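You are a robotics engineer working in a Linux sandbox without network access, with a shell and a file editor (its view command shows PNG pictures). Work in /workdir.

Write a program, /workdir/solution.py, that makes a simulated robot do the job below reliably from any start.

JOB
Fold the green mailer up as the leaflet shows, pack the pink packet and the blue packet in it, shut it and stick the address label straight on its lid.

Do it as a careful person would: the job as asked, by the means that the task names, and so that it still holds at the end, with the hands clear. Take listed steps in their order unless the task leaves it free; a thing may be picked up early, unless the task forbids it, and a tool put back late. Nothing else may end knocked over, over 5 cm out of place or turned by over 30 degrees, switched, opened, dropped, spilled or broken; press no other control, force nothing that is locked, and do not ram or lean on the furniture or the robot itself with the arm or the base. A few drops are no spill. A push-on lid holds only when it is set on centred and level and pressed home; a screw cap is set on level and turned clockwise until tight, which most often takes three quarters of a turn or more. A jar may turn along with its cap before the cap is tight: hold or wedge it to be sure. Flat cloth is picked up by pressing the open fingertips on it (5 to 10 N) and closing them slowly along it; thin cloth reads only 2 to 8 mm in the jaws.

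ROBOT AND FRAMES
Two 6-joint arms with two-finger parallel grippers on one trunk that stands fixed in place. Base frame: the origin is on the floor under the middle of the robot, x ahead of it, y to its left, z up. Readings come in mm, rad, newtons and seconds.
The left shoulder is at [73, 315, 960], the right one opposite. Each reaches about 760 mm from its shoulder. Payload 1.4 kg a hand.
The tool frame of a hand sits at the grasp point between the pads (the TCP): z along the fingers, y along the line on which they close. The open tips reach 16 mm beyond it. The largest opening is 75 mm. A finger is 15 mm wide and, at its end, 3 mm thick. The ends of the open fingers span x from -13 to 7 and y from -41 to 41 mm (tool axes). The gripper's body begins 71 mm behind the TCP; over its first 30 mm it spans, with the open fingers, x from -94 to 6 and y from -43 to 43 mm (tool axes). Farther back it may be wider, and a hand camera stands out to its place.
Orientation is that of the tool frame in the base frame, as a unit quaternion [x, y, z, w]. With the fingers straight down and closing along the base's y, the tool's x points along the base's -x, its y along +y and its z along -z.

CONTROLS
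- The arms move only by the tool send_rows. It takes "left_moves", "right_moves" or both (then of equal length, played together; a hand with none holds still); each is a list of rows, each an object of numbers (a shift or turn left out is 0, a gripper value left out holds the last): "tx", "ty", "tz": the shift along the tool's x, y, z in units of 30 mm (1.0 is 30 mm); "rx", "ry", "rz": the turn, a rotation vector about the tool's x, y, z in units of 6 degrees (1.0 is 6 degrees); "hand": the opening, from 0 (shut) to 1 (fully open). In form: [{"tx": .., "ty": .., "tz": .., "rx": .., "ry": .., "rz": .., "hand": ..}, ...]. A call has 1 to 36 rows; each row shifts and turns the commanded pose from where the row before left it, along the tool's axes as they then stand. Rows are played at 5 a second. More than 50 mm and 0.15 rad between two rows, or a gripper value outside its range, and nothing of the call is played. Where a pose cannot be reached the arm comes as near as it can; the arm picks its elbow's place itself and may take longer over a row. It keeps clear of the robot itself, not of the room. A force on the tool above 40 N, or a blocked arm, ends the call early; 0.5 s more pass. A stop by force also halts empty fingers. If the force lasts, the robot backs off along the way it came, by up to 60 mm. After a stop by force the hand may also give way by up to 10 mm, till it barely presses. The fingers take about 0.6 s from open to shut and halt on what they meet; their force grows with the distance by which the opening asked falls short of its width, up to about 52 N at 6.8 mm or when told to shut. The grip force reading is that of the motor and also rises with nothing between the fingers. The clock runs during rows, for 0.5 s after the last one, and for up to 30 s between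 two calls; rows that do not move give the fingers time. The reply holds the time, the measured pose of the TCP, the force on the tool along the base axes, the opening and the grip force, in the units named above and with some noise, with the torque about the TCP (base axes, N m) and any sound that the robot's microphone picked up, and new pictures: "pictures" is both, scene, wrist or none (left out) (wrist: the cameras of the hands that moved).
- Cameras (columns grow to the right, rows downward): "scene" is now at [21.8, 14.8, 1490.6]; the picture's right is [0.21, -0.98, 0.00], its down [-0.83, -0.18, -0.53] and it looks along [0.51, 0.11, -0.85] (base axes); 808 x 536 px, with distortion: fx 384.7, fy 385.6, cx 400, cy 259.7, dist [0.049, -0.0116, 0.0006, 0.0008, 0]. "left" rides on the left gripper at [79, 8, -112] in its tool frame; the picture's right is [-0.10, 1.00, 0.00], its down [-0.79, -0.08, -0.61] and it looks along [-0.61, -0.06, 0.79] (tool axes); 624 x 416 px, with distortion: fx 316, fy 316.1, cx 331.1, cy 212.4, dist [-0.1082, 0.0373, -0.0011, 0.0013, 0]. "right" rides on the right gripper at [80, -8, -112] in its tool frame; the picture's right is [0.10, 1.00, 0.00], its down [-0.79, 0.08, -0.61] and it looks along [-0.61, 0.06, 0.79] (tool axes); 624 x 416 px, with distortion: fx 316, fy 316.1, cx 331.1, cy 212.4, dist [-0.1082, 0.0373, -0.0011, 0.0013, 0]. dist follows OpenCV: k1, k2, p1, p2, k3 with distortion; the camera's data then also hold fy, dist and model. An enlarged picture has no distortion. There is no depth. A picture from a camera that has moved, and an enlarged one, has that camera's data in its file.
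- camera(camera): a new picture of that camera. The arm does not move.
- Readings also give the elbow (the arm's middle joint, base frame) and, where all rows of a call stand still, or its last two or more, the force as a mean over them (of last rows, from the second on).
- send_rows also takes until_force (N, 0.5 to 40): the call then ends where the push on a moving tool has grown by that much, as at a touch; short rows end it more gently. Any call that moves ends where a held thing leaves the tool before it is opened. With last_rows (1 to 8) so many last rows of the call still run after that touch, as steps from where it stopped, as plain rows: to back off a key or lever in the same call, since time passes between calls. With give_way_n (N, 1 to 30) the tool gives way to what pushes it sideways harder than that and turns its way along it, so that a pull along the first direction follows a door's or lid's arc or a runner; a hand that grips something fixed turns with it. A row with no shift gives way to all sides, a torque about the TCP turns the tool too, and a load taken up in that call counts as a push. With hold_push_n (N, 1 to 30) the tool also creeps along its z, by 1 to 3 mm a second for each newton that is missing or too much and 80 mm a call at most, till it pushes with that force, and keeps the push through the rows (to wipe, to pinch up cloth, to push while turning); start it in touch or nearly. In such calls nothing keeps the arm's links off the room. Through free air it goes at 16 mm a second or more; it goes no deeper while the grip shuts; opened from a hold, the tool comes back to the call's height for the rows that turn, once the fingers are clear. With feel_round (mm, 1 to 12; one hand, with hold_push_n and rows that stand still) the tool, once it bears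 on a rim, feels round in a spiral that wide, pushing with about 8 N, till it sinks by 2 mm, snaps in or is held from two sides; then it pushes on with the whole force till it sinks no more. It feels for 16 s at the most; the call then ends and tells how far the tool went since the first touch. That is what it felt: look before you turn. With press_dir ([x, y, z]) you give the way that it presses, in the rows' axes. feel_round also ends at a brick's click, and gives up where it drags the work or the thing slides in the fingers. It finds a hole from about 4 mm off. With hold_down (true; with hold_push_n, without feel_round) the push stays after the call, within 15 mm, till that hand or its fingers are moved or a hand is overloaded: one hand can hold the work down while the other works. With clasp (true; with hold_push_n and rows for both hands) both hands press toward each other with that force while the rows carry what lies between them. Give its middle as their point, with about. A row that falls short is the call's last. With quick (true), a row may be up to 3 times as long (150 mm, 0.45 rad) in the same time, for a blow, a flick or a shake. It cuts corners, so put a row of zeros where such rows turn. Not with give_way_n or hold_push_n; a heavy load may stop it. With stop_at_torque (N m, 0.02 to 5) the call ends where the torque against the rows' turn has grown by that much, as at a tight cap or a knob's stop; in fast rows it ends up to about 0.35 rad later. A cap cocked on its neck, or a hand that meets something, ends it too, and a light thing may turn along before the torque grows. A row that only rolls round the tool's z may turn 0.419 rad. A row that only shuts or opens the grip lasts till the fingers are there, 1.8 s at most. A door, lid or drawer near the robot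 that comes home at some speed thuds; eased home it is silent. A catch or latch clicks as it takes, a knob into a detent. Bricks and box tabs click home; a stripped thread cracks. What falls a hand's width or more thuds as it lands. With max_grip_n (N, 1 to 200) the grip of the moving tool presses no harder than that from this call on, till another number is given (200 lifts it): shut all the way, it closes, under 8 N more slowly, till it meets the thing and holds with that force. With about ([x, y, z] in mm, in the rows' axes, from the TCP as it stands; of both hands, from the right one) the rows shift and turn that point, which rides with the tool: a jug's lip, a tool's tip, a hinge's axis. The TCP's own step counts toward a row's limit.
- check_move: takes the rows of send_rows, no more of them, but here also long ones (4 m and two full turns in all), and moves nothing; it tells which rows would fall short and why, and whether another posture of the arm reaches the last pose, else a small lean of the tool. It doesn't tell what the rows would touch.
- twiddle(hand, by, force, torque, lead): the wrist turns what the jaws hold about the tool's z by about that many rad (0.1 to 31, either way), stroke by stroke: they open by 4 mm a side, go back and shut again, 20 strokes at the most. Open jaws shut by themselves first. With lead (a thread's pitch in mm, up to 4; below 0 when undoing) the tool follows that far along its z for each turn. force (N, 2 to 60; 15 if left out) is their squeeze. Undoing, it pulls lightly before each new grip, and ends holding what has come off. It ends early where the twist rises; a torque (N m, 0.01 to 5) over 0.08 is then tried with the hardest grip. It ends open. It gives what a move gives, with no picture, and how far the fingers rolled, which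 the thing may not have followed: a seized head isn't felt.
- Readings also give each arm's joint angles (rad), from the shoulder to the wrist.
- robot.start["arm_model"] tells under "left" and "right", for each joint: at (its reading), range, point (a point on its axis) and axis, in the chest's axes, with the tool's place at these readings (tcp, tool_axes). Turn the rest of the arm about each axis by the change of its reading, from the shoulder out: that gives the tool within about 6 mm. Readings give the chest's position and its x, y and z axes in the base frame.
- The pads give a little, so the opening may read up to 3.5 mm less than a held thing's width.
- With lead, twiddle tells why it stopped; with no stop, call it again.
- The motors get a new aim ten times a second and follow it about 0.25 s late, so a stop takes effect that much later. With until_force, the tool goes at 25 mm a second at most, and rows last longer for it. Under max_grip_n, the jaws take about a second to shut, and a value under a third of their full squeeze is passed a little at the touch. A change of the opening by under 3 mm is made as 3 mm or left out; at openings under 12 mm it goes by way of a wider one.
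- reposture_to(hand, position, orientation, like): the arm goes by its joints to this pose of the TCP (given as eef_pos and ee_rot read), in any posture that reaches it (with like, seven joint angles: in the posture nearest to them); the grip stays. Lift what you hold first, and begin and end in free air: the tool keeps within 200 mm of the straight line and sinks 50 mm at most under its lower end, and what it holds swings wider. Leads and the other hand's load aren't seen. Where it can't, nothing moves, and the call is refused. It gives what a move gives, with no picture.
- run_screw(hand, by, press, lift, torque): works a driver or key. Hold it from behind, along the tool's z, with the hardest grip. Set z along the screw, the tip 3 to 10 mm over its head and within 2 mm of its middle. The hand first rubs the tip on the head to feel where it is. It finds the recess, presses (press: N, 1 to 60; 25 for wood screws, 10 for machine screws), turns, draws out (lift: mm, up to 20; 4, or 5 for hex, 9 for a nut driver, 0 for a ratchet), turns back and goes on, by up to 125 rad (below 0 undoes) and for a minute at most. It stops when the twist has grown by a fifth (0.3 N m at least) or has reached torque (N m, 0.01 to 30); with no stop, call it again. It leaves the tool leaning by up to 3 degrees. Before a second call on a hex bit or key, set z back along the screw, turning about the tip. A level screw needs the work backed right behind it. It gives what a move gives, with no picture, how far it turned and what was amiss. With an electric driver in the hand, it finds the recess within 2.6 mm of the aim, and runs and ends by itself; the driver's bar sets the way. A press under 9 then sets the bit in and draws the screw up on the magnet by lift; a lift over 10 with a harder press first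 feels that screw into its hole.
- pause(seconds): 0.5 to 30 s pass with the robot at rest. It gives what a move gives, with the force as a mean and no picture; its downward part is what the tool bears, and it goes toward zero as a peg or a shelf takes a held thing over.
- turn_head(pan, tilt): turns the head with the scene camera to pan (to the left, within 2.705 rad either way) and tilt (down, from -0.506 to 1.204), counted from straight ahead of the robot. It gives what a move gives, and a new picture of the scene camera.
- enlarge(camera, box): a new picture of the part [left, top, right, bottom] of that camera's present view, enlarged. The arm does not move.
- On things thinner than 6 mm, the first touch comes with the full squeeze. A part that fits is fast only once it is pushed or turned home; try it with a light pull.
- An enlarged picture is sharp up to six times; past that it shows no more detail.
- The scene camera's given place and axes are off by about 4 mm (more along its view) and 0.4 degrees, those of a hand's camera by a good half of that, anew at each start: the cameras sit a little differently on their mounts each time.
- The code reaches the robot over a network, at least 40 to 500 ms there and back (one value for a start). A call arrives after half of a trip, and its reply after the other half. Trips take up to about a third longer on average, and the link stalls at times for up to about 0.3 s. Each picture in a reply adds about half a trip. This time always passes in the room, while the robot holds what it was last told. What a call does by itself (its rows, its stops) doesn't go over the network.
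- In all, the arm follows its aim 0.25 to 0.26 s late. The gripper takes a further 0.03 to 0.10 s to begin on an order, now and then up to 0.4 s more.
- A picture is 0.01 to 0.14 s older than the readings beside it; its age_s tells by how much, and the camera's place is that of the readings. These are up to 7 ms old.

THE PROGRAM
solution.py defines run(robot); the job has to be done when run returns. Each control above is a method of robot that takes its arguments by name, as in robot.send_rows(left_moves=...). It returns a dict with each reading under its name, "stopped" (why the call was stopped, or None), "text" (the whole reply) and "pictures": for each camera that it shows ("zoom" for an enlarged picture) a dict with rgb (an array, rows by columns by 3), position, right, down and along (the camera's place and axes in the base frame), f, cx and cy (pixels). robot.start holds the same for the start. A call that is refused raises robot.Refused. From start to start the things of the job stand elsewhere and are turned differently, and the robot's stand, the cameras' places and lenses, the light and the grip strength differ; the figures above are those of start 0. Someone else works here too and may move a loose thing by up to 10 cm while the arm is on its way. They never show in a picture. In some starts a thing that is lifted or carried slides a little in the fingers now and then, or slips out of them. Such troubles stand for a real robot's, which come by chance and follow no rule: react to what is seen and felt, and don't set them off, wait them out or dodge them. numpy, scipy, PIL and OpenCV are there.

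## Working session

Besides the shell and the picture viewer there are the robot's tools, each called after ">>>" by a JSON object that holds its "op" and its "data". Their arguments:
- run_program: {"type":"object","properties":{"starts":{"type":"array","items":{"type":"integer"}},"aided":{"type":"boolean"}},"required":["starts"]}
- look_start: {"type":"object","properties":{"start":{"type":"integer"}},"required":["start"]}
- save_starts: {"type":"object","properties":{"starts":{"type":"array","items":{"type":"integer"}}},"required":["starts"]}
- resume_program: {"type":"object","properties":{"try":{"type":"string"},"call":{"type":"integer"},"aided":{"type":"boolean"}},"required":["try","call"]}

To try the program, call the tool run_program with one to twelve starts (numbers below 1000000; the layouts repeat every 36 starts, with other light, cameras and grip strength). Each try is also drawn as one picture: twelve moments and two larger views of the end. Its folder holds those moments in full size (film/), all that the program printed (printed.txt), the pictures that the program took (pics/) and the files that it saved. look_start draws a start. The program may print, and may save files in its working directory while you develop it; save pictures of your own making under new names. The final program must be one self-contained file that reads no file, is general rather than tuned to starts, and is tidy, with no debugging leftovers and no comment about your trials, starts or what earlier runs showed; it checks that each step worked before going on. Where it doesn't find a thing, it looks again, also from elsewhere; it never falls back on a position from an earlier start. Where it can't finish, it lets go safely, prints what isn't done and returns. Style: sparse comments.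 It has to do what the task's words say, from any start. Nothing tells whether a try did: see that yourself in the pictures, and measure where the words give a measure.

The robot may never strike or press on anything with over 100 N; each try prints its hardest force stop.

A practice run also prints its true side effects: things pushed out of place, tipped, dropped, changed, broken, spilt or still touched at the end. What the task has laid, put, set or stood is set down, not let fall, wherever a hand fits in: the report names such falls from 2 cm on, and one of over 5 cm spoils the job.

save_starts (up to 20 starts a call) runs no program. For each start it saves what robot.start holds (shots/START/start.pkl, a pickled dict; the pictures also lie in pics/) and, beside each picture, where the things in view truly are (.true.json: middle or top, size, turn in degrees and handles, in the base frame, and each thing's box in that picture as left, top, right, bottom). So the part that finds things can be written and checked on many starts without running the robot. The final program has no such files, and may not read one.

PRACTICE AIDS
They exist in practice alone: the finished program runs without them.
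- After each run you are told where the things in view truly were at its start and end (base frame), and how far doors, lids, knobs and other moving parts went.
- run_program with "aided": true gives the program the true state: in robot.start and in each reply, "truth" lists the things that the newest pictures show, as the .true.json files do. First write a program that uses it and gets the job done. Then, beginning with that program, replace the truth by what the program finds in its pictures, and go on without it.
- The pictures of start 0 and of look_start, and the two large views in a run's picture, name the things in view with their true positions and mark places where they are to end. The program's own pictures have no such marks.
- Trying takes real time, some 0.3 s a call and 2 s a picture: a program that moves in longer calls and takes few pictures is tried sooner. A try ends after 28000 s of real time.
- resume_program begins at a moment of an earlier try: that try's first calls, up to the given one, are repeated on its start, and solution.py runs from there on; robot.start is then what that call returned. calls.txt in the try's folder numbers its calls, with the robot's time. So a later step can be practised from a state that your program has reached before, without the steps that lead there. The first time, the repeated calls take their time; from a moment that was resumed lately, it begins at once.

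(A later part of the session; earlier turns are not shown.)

```bash
cd /workdir && cat src/lid.py
```

```text
SWING = 52


class Closer(Folder):
    """Packs and shuts the box."""

    def __init__(self, robot):
        super().__init__(robot)
        self.packed, self.wings_in = {}, set()

    def pack(self, colour):
        def course(lean, v, u):
            slot = self.place @ frame(turn([0, -side, 0], lean) @ turn(UP, 90), [side * u, v, CARD + 8 + 25 * sin(lean)])
            over = shifted(slot, 76 * slot[:3, 2])
            beside = self.place @ frame(turn(UP, 90), [math.copysign(205, apply(inverse(self.place), start[:3, 3])[0]), 0, 35])
            return [beside, shifted(blend(beside, over, 0.35), 40 * UP)] * (not inside) + [over, blend(over, slot, 0.7), slot]

        self.rest()
        self.look()
        start = self.find(colour)
        inside = self.in_box(start)
        side, u = (-1, 57 - max(self.packed.values())) if self.packed else (1, 35)
        if not (self.packed and self.in_box(start, 68)):
            self.carry(colour, course, [(8, 0, 16), (4, 0, 9), (u, u - 1, u + 1)], self.plan if inside else self.prepare)
            self.look()
        if not self.in_box(self.loose[colour]):
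            raise Failed(f"the {colour} packet is not in the mailer")
        self.packed[colour] = np.clip(apply(inverse(self.place), self.loose[colour][:3, 3])[0], 27, 38)
        del self.loose[colour]
        self.furnish()

    def present(self, what, side, make, ranges):
        """Plan a step along with the place of the box, and bring the box there with the hand that is to hold it."""
        def holder(*grip):
            return {self.hand(side): self.front_grip(self.place, {}, *grip, side)._replace(force=-6 * UP)}

        def stages(*settings):
            first, self.place = self.stage(holder(*settings[3:5])), self.spot(*settings[:3])
            later, self.place = make(holder(*settings[3:5]), *settings[5:]), first.place
            return [first, *later, self.stage({}, place=between(first.place, later[0].place, 0.5))]

        ranges = [*SPOT[:2], (15 * side, -45, 45), (10, -20, 40), (30, 0, 45), *ranges]
        settings = self.plan(what, stages, ranges, [(0, y, *(liked for liked, _, _ in ranges[2:])) for y in (-170 * side, 100 * side)])
        self.slide(self.spot(*settings[:3]), side, *settings[3:5])
        self.glide(holder(*settings[3:5]), rows=3)
        self.glance()
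        return settings[5:]

    def crease(self, flap, side):
        """Take a flap of the lid by its faces and twist it about its crease."""
        arm = self.hand(side)

        def twisted(angle, u, v, slant, ahead):
            angles = {**self.angles, flap: angle}
            pose = panel_pose(flap, angles) @ gripping(side * u, v, 90 + side * (90 + slant), -side)
            return Touch(self.place @ tipped(pose[:3, 3], crease_line(flap, angles)[1], max(0, ahead - angle)) @ pose, on=(flap,))

        def stages(holder, *grip):
            states = [(start, 60, 45), (start, 60, 0), (102, 0, 0), (56, 24, 0), (56, 24, 45)]
            touches = [twisted(angle, *grip) for angle, _, _ in states]
            return [self.stage({arm: backed(t, -away * t.pose[:3, 2], opening=opening), **holder}, {flap: angle})
                    for t, (angle, opening, away) in zip(touches, states)]

        start = self.angles[flap]
        spot = [(30, 0, 48), (268, 260, 276), (60, 5, 90)] if flap == "tuck" else [(103, 97, 108), (190, 170, 200), (30, -10, 70)]
        grip = self.present("crease a flap of the lid", -side, stages, spot + [(0, 0, 35)])
        flat = twisted(start, *grip)
        self.grasp(arm, flat, -45 * flat.pose[:3, 2], 60)
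        self.glide(*[{arm: twisted(angle, *grip)} for angle in np.linspace(start, 102, 11)])
        self.snap("twisted")
        self.robot.pause(seconds=3)
        self.glide(*[{arm: twisted(angle, *grip)} for angle in (87, 71, 56)])
        self.angles[flap] = 55
        self.leave(arm, -45 * arm.goal[:3, 2], 24)
        self.rest(arm)
        self.leave(self.hand(-side), 65 * UP, 24)

    def clamping(self, side, lid, u, v, slant, opening=0.0, place=None):
        """The hand on the lid and a wing that is folded onto it, one finger lying against the lid."""
        angles, place = {**self.angles, "lid": lid, ("wing", side): 172}, self.place if place is None else place
        grip = shifted(gripping(side * u, v, 90 + side * (90 + slant), -side), max(2, opening / 2 - 4) * UP)
        return self.stage({self.hand(side): Touch(place @ panel_pose("lid", angles) @ grip, opening, on=("lid", ("wing", side)))}, angles, place)

    def unclamping(self, side, lid, grip, place=None):
        stage = self.clamping(side, lid, *grip, 70, place)
        return [stage._replace(hands={arm: backed(t, k * side * stage.place[:3, 0]) for arm, t in stage.hands.items()}) for k in (0, 55)]

    def flatten_wing(self, side):
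        """Fold a creased wing right onto the lid, so briefly that it will stay just past the square."""
        arm, other, lid = self.hand(side), self.hand(-side), self.angles["lid"]

        def pushing(away, force, *grip):
            outward = side * self.place[:3, 0]
            return {arm: backed(self.clamping(side, lid, *grip).hands[arm], away * outward, opening=64, force=-force * outward)}

        def stages(holder, *grip):
            pushes = [self.clamping(side, lid, *grip)._replace(hands={**pushing(away, 0, *grip), **holder}) for away in (68, 0)]
            return [*pushes, self.clamping(side, lid if side > 0 else SWING, *grip)]

        grip = self.present("flatten a wing", -side, stages, [(44, 38, 48), (190, 176, 200), (0, -30, 30)])
        self.travel(arm, pushing(68, 0, *grip)[arm])
        self.glide(*[pushing(*state, *grip) for state in ((54, 0), (27, 3.5), (0, 2.5))], step=7)
        self.snap("pushed")
        self.glide(self.clamping(side, lid, *grip, 30).hands, rows=3)
        self.snap("half")
        if not 20 < arm.opening < 36:
            raise Failed("a wing did not fold")
        self.angles["wing", side] = 95
        if side > 0:
            self.glide(self.clamping(side, lid, *grip).hands, rows=3)
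            self.hold(arm, 3)
        else:
            self.leave(other, 65 * UP, 24)
            self.rest(other)
            self.snap("alone")
            self.swing_lid(grip)
        self.wings_in.add(side)
        self.glide(*[stage.hands for stage in self.unclamping(side, self.angles["lid"], grip)], rows=8)
        if side > 0:
            self.leave(other, 65 * UP, 24)

    def swing_lid(self, grip):
        """While the left hand squeezes its wing, it bends the lid forward and slides the box to where it can let go."""
        def returning(*spot):
            places = [between(self.place, self.spot(*spot), share) for share in (0, 0.1, 0.4, 0.75, 1)]
            back = [self.clamping(-1, angle, *grip, place=place) for angle, place in zip(np.linspace(SWING, 14, 5), places)]
            eased = [self.clamping(-1, 14, *grip, opening, places[-1]) for opening in (18, 36)]
            return [*back, *eased, *self.unclamping(-1, 14, grip, places[-1])]

        spot = self.plan("let the lid go", returning, [*SPOT[:2], (28, 0, 45)])
        forward = [self.clamping(-1, angle, *grip) for angle in np.linspace(self.angles["lid"], SWING, 9)]
        touches = [stage.hands[self.left] for stage in forward + returning(*spot)[:-2]]
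        touches[1:-2] = [touch._replace(force=-2.5 * UP) for touch in touches[1:-2]]
        self.glide(*[{self.left: touch} for touch in touches], pace=2.2)
        self.place, self.angles["lid"] = self.spot(*spot), 14
        self.snap("swung")

    def shut_lid(self):
        """With the left hand as a stop behind the box, one right finger bends the tuck in and the other lowers the lid."""
        left, right = self.arms
        lid, rest = self.angles["lid"], np.clip(self.angles["tuck"], 52, 72)
        if lid < 5:
            self.wings_in.clear()
            raise Failed("a wing has caught on a side wall")

        def stopping(u, *lean):
            return Touch(self.place @ posed(leaning(*lean, -1), [u, 63, 44]), on=("back", "lid"))

        def tucking(angle, tuck, depth, u, lean, back):
            moments = {"lid": 0.6 * crease_moment("lid", angle, lid) + np.interp(angle, [43, 62], [0, 240]), "tuck": 0.85 * crease_moment("tuck", tuck, rest)}
            touch = self.nudging({"lid": angle, "tuck": tuck}, "tuck", u, depth, turn([-1, 0, 0], back) @ leaning(lean, 0, 90), 50, 1, 2, moments)
            touch = touch._replace(on=("lid", "tuck"))
            return touch._replace(axes=touch.axes[[1, 0, 2]], free=1) if tuck > 105 else touch

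        def shutting(angle, push, u, lean, _):
            back, opening = np.interp(angle, [76, 80], [-9, -3]), np.interp(angle, [76, 80], [50, 72])
            touch = self.nudging({"lid": angle}, "lid", u, 45, turn([-1, 0, 0], back) @ leaning(lean, 0, 90), opening, -1, 2)
            return touch._replace(force=-push * UP, on=("lid", "tuck"))

        def stages(*settings):
            hand, stop = settings[:3], stopping(settings[0], *settings[3:])
            first = self.stage({right: backed(tucking(*course[0], *hand), 30 * UP), left: backed(stop, 25 * self.place[:3, 1] + 15 * UP)})
            later = [self.stage({right: tucking(*state, *hand), left: stop}, {"lid": state[0], "tuck": state[1]}) for state in course[3::4]]
            return [first, *later, self.stage({right: shutting(90, 12, *hand), left: stop}, {"lid": 90, "tuck": 90})]

        course = [(*state, 11) for state in [*np.linspace((lid, rest), (40, rest + 14), 4), (42, 82), (44, 92), (45, 102)]]
        course += [(46, 112, 14), (52, 112, 16), (58, 112, 18), (63, 112, 18), (66, 112, 18)]
        settings = self.prepare("shut the lid", stages, [(18, 14, 30), (20, 0, 45), (-26, -40, -15), (55, 20, 75), (25, 10, 50), (80, -90, 130)])
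        hand, stop, behind = settings[:3], stopping(settings[0], *settings[3:]), self.place[:3, 1]
        self.approach(left, stop, 25 * behind + 15 * UP, self.glance)
        self.glance()
        self.approach(right, backed(tucking(*course[0], *hand), 8 * UP), 30 * UP)
        steps = [{right: tucking(*state, *hand)} for state in course]
        self.guide(steps[:5], limit=1)
        self.glide({left: stop._replace(force=-4 * behind), **steps[5]}, rows=4)
        self.snap("tuck", "right")
        self.glide(steps[6], rows=3)
        self.guide(steps[7:], limit=4, give=2)
        self.snap("tuck", "right")
        self.angles["lid"], self.angles["tuck"] = 70, 102
        self.glide(*[{left: backed(stop, 6 * behind), right: shutting(angle, 5, *hand)} for angle in (76, 80)], rows=5)
        self.snap("free", "right")
        self.guide([{right: shutting(angle, 4, *hand)} for angle in (84, 89)], limit=6)
        self.angles["lid"], self.angles["tuck"] = 85, 93
        self.push_home(right, shutting(90, 0, *hand))
        self.leave(left, 25 * behind + 15 * UP)

    def push_home(self, arm, touch):
        for push in (12, 17, 22):
            self.glide({arm: touch._replace(force=-push * UP)}, rows=4)
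            self.take(self.robot.pause(seconds=8))
            self.snap("pressed", arm.name)
            self.noted("home", arm.miss(touch.at), arm.force)
            if arm.miss(touch.at)[2] > -4:
                self.angles.update(dict.fromkeys(["lid", "tuck", ("wing", 1), ("wing", -1)], 90))
                break
        self.leave(arm, 70 * UP)

    def press_lid(self):
        def pressing(side, *lean):
            return {self.hand(side): Touch(self.place @ posed(leaning(*lean, side), [0, -30, 68]), force=-8 * UP, on=("lid", "tuck"))}

        settings = self.plan("press the lid", lambda *s: [self.stage(pressing(*s))], PIN[1:], ways=[(1,), (-1,)])
        (arm, touch), = pressing(*settings).items()
        self.travel(arm, backed(touch, 70 * UP))
        self.glide({arm: touch}, step=5)
        self.push_home(arm, touch)
```

```bash
cd /workdir; ls runs/097_start98; wc -l src/*
```

```text
calls.txt
ck_21.pkl
ck_22.pkl
ck_23.pkl
ck_24.pkl
ck_25.pkl
ck_26.pkl
film
film.png
log.txt
pics
printed.txt
s000_glance.jpg
s001_glance.jpg
s002_pushed.jpg
s003_half.jpg
s004_alone.jpg
s005_swung.jpg
s006_look.jpg
s007_glance.jpg
s008_glance.jpg
s009_tuck.jpg
s010_tuck.jpg
s011_free.jpg
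s012_failed.jpg
s013_look.jpg
s014_look.jpg
s015_look.jpg
s016_glance.jpg
s017_glance.jpg
s018_tuck.jpg
s019_tuck.jpg
s020_free.jpg
s021_failed.jpg
s022_look.jpg
s023_look.jpg
s024_look.jpg
s025_glance.jpg
s026_glance.jpg
s027_tuck.jpg
s028_tuck.jpg
s029_free.jpg
s030_failed.jpg
s031_look.jpg
s032_look.jpg
s033_look.jpg
s034_look.jpg
s035_look.jpg
s036_glance.jpg
s037_glance.jpg
s038_tuck.jpg
s039_tuck.jpg
s040_free.jpg
s041_pressed.jpg
s042_look.jpg
solution.py
   214 src/arrange.py
    79 src/blank.py
     5 src/cal25.py
   352 src/core.py
    74 src/dev.py
    79 src/dev2.py
   107 src/dev3.py
    15 src/e1.py
    44 src/e10.py
    23 src/e11.py
    52 src/e12.py
    20 src/e2.py
    22 src/e3.py
    29 src/e4.py
    57 src/e5.py
    13 src/e6.py
    35 src/e7.py
    18 src/e8.py
    23 src/e9.py
    82 src/ex.py
    14 src/f1.py
   345 src/fold.py
    21 src/g1.py
     6 src/g2.py
    30 src/g3.py
    21 src/h1.py
    20 src/h2.py
     6 src/head.txt
    20 src/k1.py
   112 src/label.py
   207 src/lid.py
    79 src/main.py
   184 src/mover.py
    97 src/pack.py
   102 src/plan.py
    63 src/shape.py
   247 src/sight.py
   234 src/survey.py
    39 src/t0.py
     1 src/x1.py
    19 src/x2.py
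  3210 total
```

```bash
cd /workdir && cut -c1-220 runs/097_start98/log.txt | head -120
```

```text
== 21 fold the left wing in | call 632 t 1184.8 real 0 cpu 1
  plan flatten a wing [25, -190, 2, 10, 30, 47, 179, 5] {}
  glance s000 185 12 [401, 174, 740] -93 true [405, 176, 741] -93 
  glance s001 209 4 [400, -191, 740] -88 true [405, -188, 742] -88 
* s002 pushed [404, -189, 742] -89 Lw=132 lid=-33 tuck=57 open [63.6, 2.0]
* s003 half [404, -188, 742] -89 Lw=141 lid=-35 tuck=57 open [27.7, 2.0]
* s004 alone [406, -191, 742] -89 Lw=136 lid=-34 tuck=57 open [30.0, 0.0]
  plan let the lid go [33, 12, 14] {}
* s005 swung [442, -8, 741] -77 Lw=106 lid=8 tuck=57 open [35.9, 0.0]
  look s006 318 13 [437, -12, 740] -76 true [441, -9, 741] -76 Lw=97
== 22 tuck the lid in | call 659 t 1241.5 real 144 cpu 3
  plan shut the lid [17, 20, -26, 53, 19, 90] {}
  glance s007 272 13 [437, -12, 740] -76 true [441, -9, 741] -76 Lw=97 lid=8
  glance s008 255 9 [436, -13, 740] -75 true [440, -9, 741] -76 Lw=97 lid=8
     r miss [ 1.3 -1.1  1.9] F [0. 0. 0.] extra [ 0.3 -0.4] read [ 0.3 -0.6 -0.3]
     r miss [-2.1 -0.5  2.9] F [ 0.3  0.5 -0. ] extra [-0.1 -0.3] read [ 2.1  2.9 -0.5]
     r miss [-0.8 -0.3  3.1] F [ 0.5  0.7 -0. ] extra [-0.3 -0.2] read [ 1.4  4.  -1.5]
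     r miss [0.4 1.9 3.4] F [ 0.9  0.5 -0. ] extra [-0.3 -0. ] read [-0.5  3.9 -0.7]
     r miss [1.7 1.4 3.9] F [1.5 0.3 0. ] extra [0.3 0.1] read [ 2.1  1.2 -0.6]
     r miss [-0.3 -0.5  4.2] F [1.5 0.3 0. ] extra [0.2 0.1] read [ 3.6 -1.6  0.7]
* s009 tuck [434, -10, 741] -75 Lw=96 lid=47 tuck=94 open [0.0, 49.9]
     r miss [-7.8  4.3  4. ] F [1.5 3.5 0. ] extra [-1.] read [-0.1  6.8  0.8]
     r miss [-2.6  2.3  3.7] F [1.5 3.5 0. ] extra [-1.4] read [ 1.2  0.3 -1.5]
     r miss [ 2.1 -2.7  4.9] F [2.2 3.6 0. ] extra [-1.1] read [ 1.   4.3 -0.7]
     r miss [  7.1 -12.1   2.9] F [3.  3.7 0. ] extra [-0.1] read [ 1.4  0.7 -0.3]
     r miss [  8.3 -14.1   2.1] F [3.  3.7 0. ] extra [1.1] read [2.7 0.6 0.2]
     r miss [  7.  -17.7   1.8] F [3.  3.7 0. ] extra [2.1] read [ 2.3  0.  -0.2]
     r miss [  9.3 -19.9   1.5] F [3.4 3.6 0. ] extra [3.6] read [ 3.6  1.4 -0.2]
     r miss [  7.8 -22.2   2.4] F [3.4 3.6 0. ] extra [4.] read [ 5.   0.8 -0.5]
     r miss [  7.2 -21.5   1.8] F [3.4 3.6 0. ] extra [4.] read [ 5.1  1.3 -0.4]
     r miss [  7.7 -23.2   1.7] F [3.4 3.6 0. ] extra [4.] read [ 5.   0.1 -0.5]
     r miss [  7.7 -23.2   1.8] F [3.4 3.6 0. ] extra [4.] read [ 4.7  0.4 -0.2]
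     r miss [  7.7 -23.2   1.8] F [3.4 3.6 0. ] extra [4.] read [ 5.7 -0.1 -0.5]
     r miss [  7.7 -23.2   1.8] F [3.4 3.6 0. ] extra [4.] read [ 4.3  0.  -0.5]
     r miss [  7.7 -23.2   1.8] F [3.4 3.6 0. ] extra [4.] read [ 4.3  0.3 -0.1]
     r miss [  7.7 -23.2   1.8] F [3.4 3.6 0. ] extra [4.] read [ 4.5 -0.1  0. ]
* s010 tuck [424, -13, 741] -75 Lw=96 lid=31 tuck=125 open [0.0, 48.4]
* s011 free [418, -14, 741] -75 Lw=96 lid=17 tuck=83 open [0.0, 71.8]
     r miss [33.3 30.3 -1.1] F [ 4.  -0.4 -0. ] extra [4.  2.8] read [12.3 -1.  -0.2]
     r miss [33.9 30.4 -1.9] F [ 4.  -0.4 -0. ] extra [6.  5.6] read [15.5  0.2  0.2]
     r miss [28.2 23.7 -2.2] F [ 4.  -0.4 -0. ] extra [6. 6.] read [16.4  2.1  2.3]
FAILED the card does not follow the hand
* s012 failed [417, -14, 741] -75 Lw=96 lid=22 tuck=80 open [0.0, 72.9]
  look s013 133 114 [443, -9, 740] -77 true [416, -14, 741] -77 Lw=96 Rw=93(70) tuck=73(79)
  look s014 133 118 [443, -9, 740] -77 true [416, -14, 741] -77 Lw=96 Rw=93(71) tuck=73(102)
  look s015 280 12 [412, -17, 740] -76 true [416, -14, 741] -77 Lw=96 Rw=93(82)
== 23 tuck the lid in | call 712 t 1308.0 real 277 cpu 6
  plan shut the lid [18, 20, -26, 52, 23, 88] {}
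  glance s016 255 13 [412, -17, 740] -76 true [416, -14, 741] -77 Lw=96 Rw=93(82) lid=19
  glance s017 240 12 [412, -17, 740] -76 true [416, -14, 741] -77 Lw=96 Rw=93(82) lid=19
     r miss [ 2.4  4.1 -2. ] F [0. 0. 0.] extra [0.2 0.6] read [ 0.9 -0.2  0.1]
     r miss [ 0.5  3.6 -3.4] F [0. 0. 0.] extra [-0.1  1. ] read [1.6 2.2 0.4]
     r miss [-4.3 -1.7 -2.4] F [ 0.2  0.2 -0. ] extra [-1.  1.] read [ 0.8  2.3 -0.9]
     r miss [-3.4 -1.4 -3.1] F [ 0.2  0.2 -0. ] extra [-1.  1.] read [-1.3  0.3  0. ]
     r miss [-1.6 -0.4 -2.7] F [ 0.5  0.4 -0. ] extra [-1.  1.] read [ 0.8  1.9 -0.2]
     r miss [-0.6 -1.9 -2.3] F [ 0.7  0.6 -0. ] extra [-1.   0.8] read [2.3 0.8 0.4]
     r miss [-2.4 -3.5 -1.8] F [ 0.5  0.8 -0. ] extra [-1.   0.4] read [-1.6  3.6 -0.7]
     r miss [-2.6 -2.5 -1.7] F [ 0.5  0.8 -0. ] extra [-1.   0.1] read [-0.3  2.2 -1.7]
     r miss [-2.3 -1.5 -1.6] F [ 0.5  0.8 -0. ] extra [-1. -0.] read [-0.1  0.9 -0.7]
     r miss [-2.9 -0.4 -1.3] F [ 0.5  0.8 -0. ] extra [-1. -0.] read [-1.2  1.5 -1.2]
     r miss [-2.2 -0.  -1.9] F [ 0.5  0.8 -0. ] extra [-1. -0.] read [-0.1  1.3 -1.3]
     r miss [-3.  -0.3 -1.1] F [ 0.5  0.8 -0. ] extra [-1. -0.] read [ 0.   0.6 -0.8]
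* s018 tuck [406, -17, 741] -76 Lw=96 lid=39 tuck=110 open [0.0, 49.5]
     r miss [ 5.3 -7.9 -1.6] F [1.5 2.1 0. ] extra [0.7] read [0.1 3.2 0.6]
     r miss [ 4.2 -9.8 -1.8] F [1.5 2.1 0. ] extra [1.2] read [-0.1  3.6  1.1]
     r miss [  3.8 -10.   -2.1] F [1.5 2.1 0. ] extra [1.7] read [0.6 2.9 1.2]
     r miss [  4.3 -13.1  -2.5] F [2.2 2.1 0. ] extra [2.3] read [2.3 2.1 0.7]
     r miss [  3.7 -13.2  -2.5] F [2.2 2.1 0. ] extra [2.8] read [ 3.1  1.2 -0.9]
     r miss [  4.4 -16.2  -1.5] F [2.9 2.2 0. ] extra [3.4] read [ 4.4  2.  -0.8]
     r miss [  2.2 -15.6  -1.2] F [2.9 2.2 0. ] extra [3.8] read [ 3.3  2.2 -1. ]
     r miss [  4.2 -18.9  -1. ] F [3.4 2.2 0. ] extra [4.] read [ 5.2  0.4 -0.1]
     r miss [  3.6 -18.8  -0.4] F [3.4 2.2 0. ] extra [4.] read [ 5.6  1.2 -1. ]
     r miss [  3.7 -20.   -0.8] F [3.4 2.2 0. ] extra [4.] read [ 4.9 -1.5  0.1]
     r miss [  3.3 -20.1  -0.5] F [3.4 2.2 0. ] extra [4.] read [ 4.1  0.2 -0.7]
     r miss [  3.3 -20.1  -0.7] F [3.4 2.2 0. ] extra [4.] read [ 4.6 -0.1 -1.1]
     r miss [  3.3 -20.1  -0.6] F [3.4 2.2 0. ] extra [4.] read [ 4.3  0.3 -0.8]
     r miss [  3.3 -20.1  -0.6] F [3.4 2.2 0. ] extra [4.] read [ 4.2  0.1 -0.6]
     r miss [  3.3 -20.1  -0.6] F [3.4 2.2 0. ] extra [4.] read [ 4.7  0.3 -0. ]
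* s019 tuck [402, -17, 741] -76 Lw=96 lid=42 tuck=133 open [0.0, 49.9]
* s020 free [400, -18, 741] -76 Lw=96 lid=30 tuck=112 open [0.0, 70.6]
     r miss [26.2 32.3 -5.2] F [ 4.  -0.4 -0. ] extra [2.3 3.9] read [ 9.4 -0.2  1.3]
     r miss [25.9 29.6 -5.1] F [ 4.  -0.4 -0. ] extra [5.1 6. ] read [12.2  0.1  2.4]
     r miss [23.7 26.9 -6. ] F [ 4.  -0.4 -0. ] extra [6. 6.] read [12.4  4.9 -0.6]
FAILED the card does not follow the hand
* s021 failed [394, -18, 741] -76 Lw=96 lid=31 tuck=114 open [0.0, 71.4]
  look s022 164 121 [414, -17, 740] -79 true [388, -21, 741] -79 Lw=96 Rw=93(74) tuck=78(103)
  look s023 166 120 [414, -17, 740] -79 true [388, -21, 741] -79 Lw=96 Rw=93(74) tuck=78(102)
  look s024 274 7 [383, -23, 740] -79 true [388, -21, 741] -79 Lw=96 Rw=93(84) tuck=78(83)
== 24 tuck the lid in | call 773 t 1379.8 real 435 cpu 8
  plan shut the lid [18, 20, -26, 54, 24, 74] {}
  glance s025 264 5 [383, -23, 740] -79 true [388, -21, 741] -79 Lw=96 Rw=93(84) lid=19
  glance s026 238 6 [383, -23, 740] -79 true [387, -21, 741] -79 Lw=96 Rw=93(84) lid=19
     r miss [-0.1  0.5  1.2] F [0. 0. 0.] extra [-0.1  0.1] read [ 0.8  1.1 -0.9]
     r miss [-0.2 -0.2  1.7] F [0.2 0.2 0. ] extra [-0.1  0.1] read [ 0.5  0.1 -0. ]
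     r miss [-0.6 -1.   2. ] F [ 0.5  0.3 -0. ] extra [-0.3 -0. ] read [-0.6  2.7 -1.3]
     r miss [ 1.1 -1.7  2.9] F [ 0.7  0.6 -0. ] extra [ 0.1 -0.2] read [ 1.8 -0.9  0.8]
     r miss [-0.2  1.6  2.3] F [ 0.5  0.7 -0. ] extra [ 0. -0.] read [ 0.1  1.3 -0.5]
* s027 tuck [375, -23, 741] -78 Lw=96 lid=40 tuck=107 open [0.0, 49.9]
     r miss [-5.3  1.3  2.1] F [ 1.5  2.1 -0. ] extra [-0.7] read [-0.3  3.5  1.7]
     r miss [-3.2  1.3  3. ] F [ 1.5  2.1 -0. ] extra [-1.2] read [ 0.9  0.8 -0.7]
     r miss [ 6.4 -6.3  1.2] F [2.2 2.1 0. ] extra [-0.3] read [2.5 1.2 0.9]
     r miss [ 4.  -8.   0.5] F [2.2 2.1 0. ] extra [0.3] read [1.3 3.9 1. ]
     r miss [  5.6 -11.4   0.1] F [ 2.9  2.2 -0. ] extra [1.2] read [ 2.3  2.1 -0.3]
     r miss [  4.2 -13.9  -0.1] F [ 2.9  2.2 -0. ] extra [1.8] read [ 2.5  0.3 -0.1]
     r miss [  4.  -14.2   0.4] F [ 2.9  2.2 -0. ] extra [2.4] read [ 3.8  1.2 -0.9]
     r miss [  6.8 -16.2   0.1] F [3.4 2.2 0. ] extra [3.6] read [ 5.1  1.3 -0.1]
!! 1412.4 stopped in row 1 (right hand): the held thing left the tool; the commanded pose is now the measured one
     r miss [  7.4 -15.9  -1.4] F [3.4 2.2 0. ] extra [4.] read [ 5.3 -0.6 -0.9]
     r miss [  7.3 -15.3  -2.3] F [3.4 2.2 0. ] extra [4.] read [4.1 0.8 0. ]
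     r miss [  7.  -17.3  -2.6] F [3.4 2.2 0. ] extra [4.] read [ 6.5 -0.4  0.9]
     r miss [  6.8 -17.1  -1.9] F [3.4 2.2 0. ] extra [4.] read [ 5.6 -0.7 -0.4]
     r miss [  6.8 -17.1  -2. ] F [3.4 2.2 0. ] extra [4.] read [ 5.9 -0.6 -0.3]
     r miss [  6.8 -17.1  -2. ] F [3.4 2.2 0. ] extra [4.] read [ 6.1 -0.9 -0.4]
     r miss [  6.8 -17.1  -2. ] F [3.4 2.2 0. ] extra [4.] read [ 5.9 -0.8 -0.5]
     r miss [  6.8 -17.1  -2. ] F [3.4 2.2 0. ] extra [4.] read [ 5.7 -1.1 -0.1]
* s028 tuck [365, -24, 741] -79 Lw=96 lid=30 tuck=122 open [0.0, 50.3]
* s029 free [364, -24, 741] -78 Lw=96 lid=16 open [0.0, 72.5]
     r miss [32.3 28.7 -3.1] F [ 4.  -0.4 -0. ] extra [4.3 2.4] read [13.7 -2.1  1.3]
     r miss [33.2 29.2 -3.3] F [ 4.  -0.4 -0. ] extra [6.  4.9] read [17.   0.4  2.2]
     r miss [31.8 27.5 -3.3] F [ 4.  -0.4 -0. ] extra [6. 6.] read [19.8  2.3  2.7]
```

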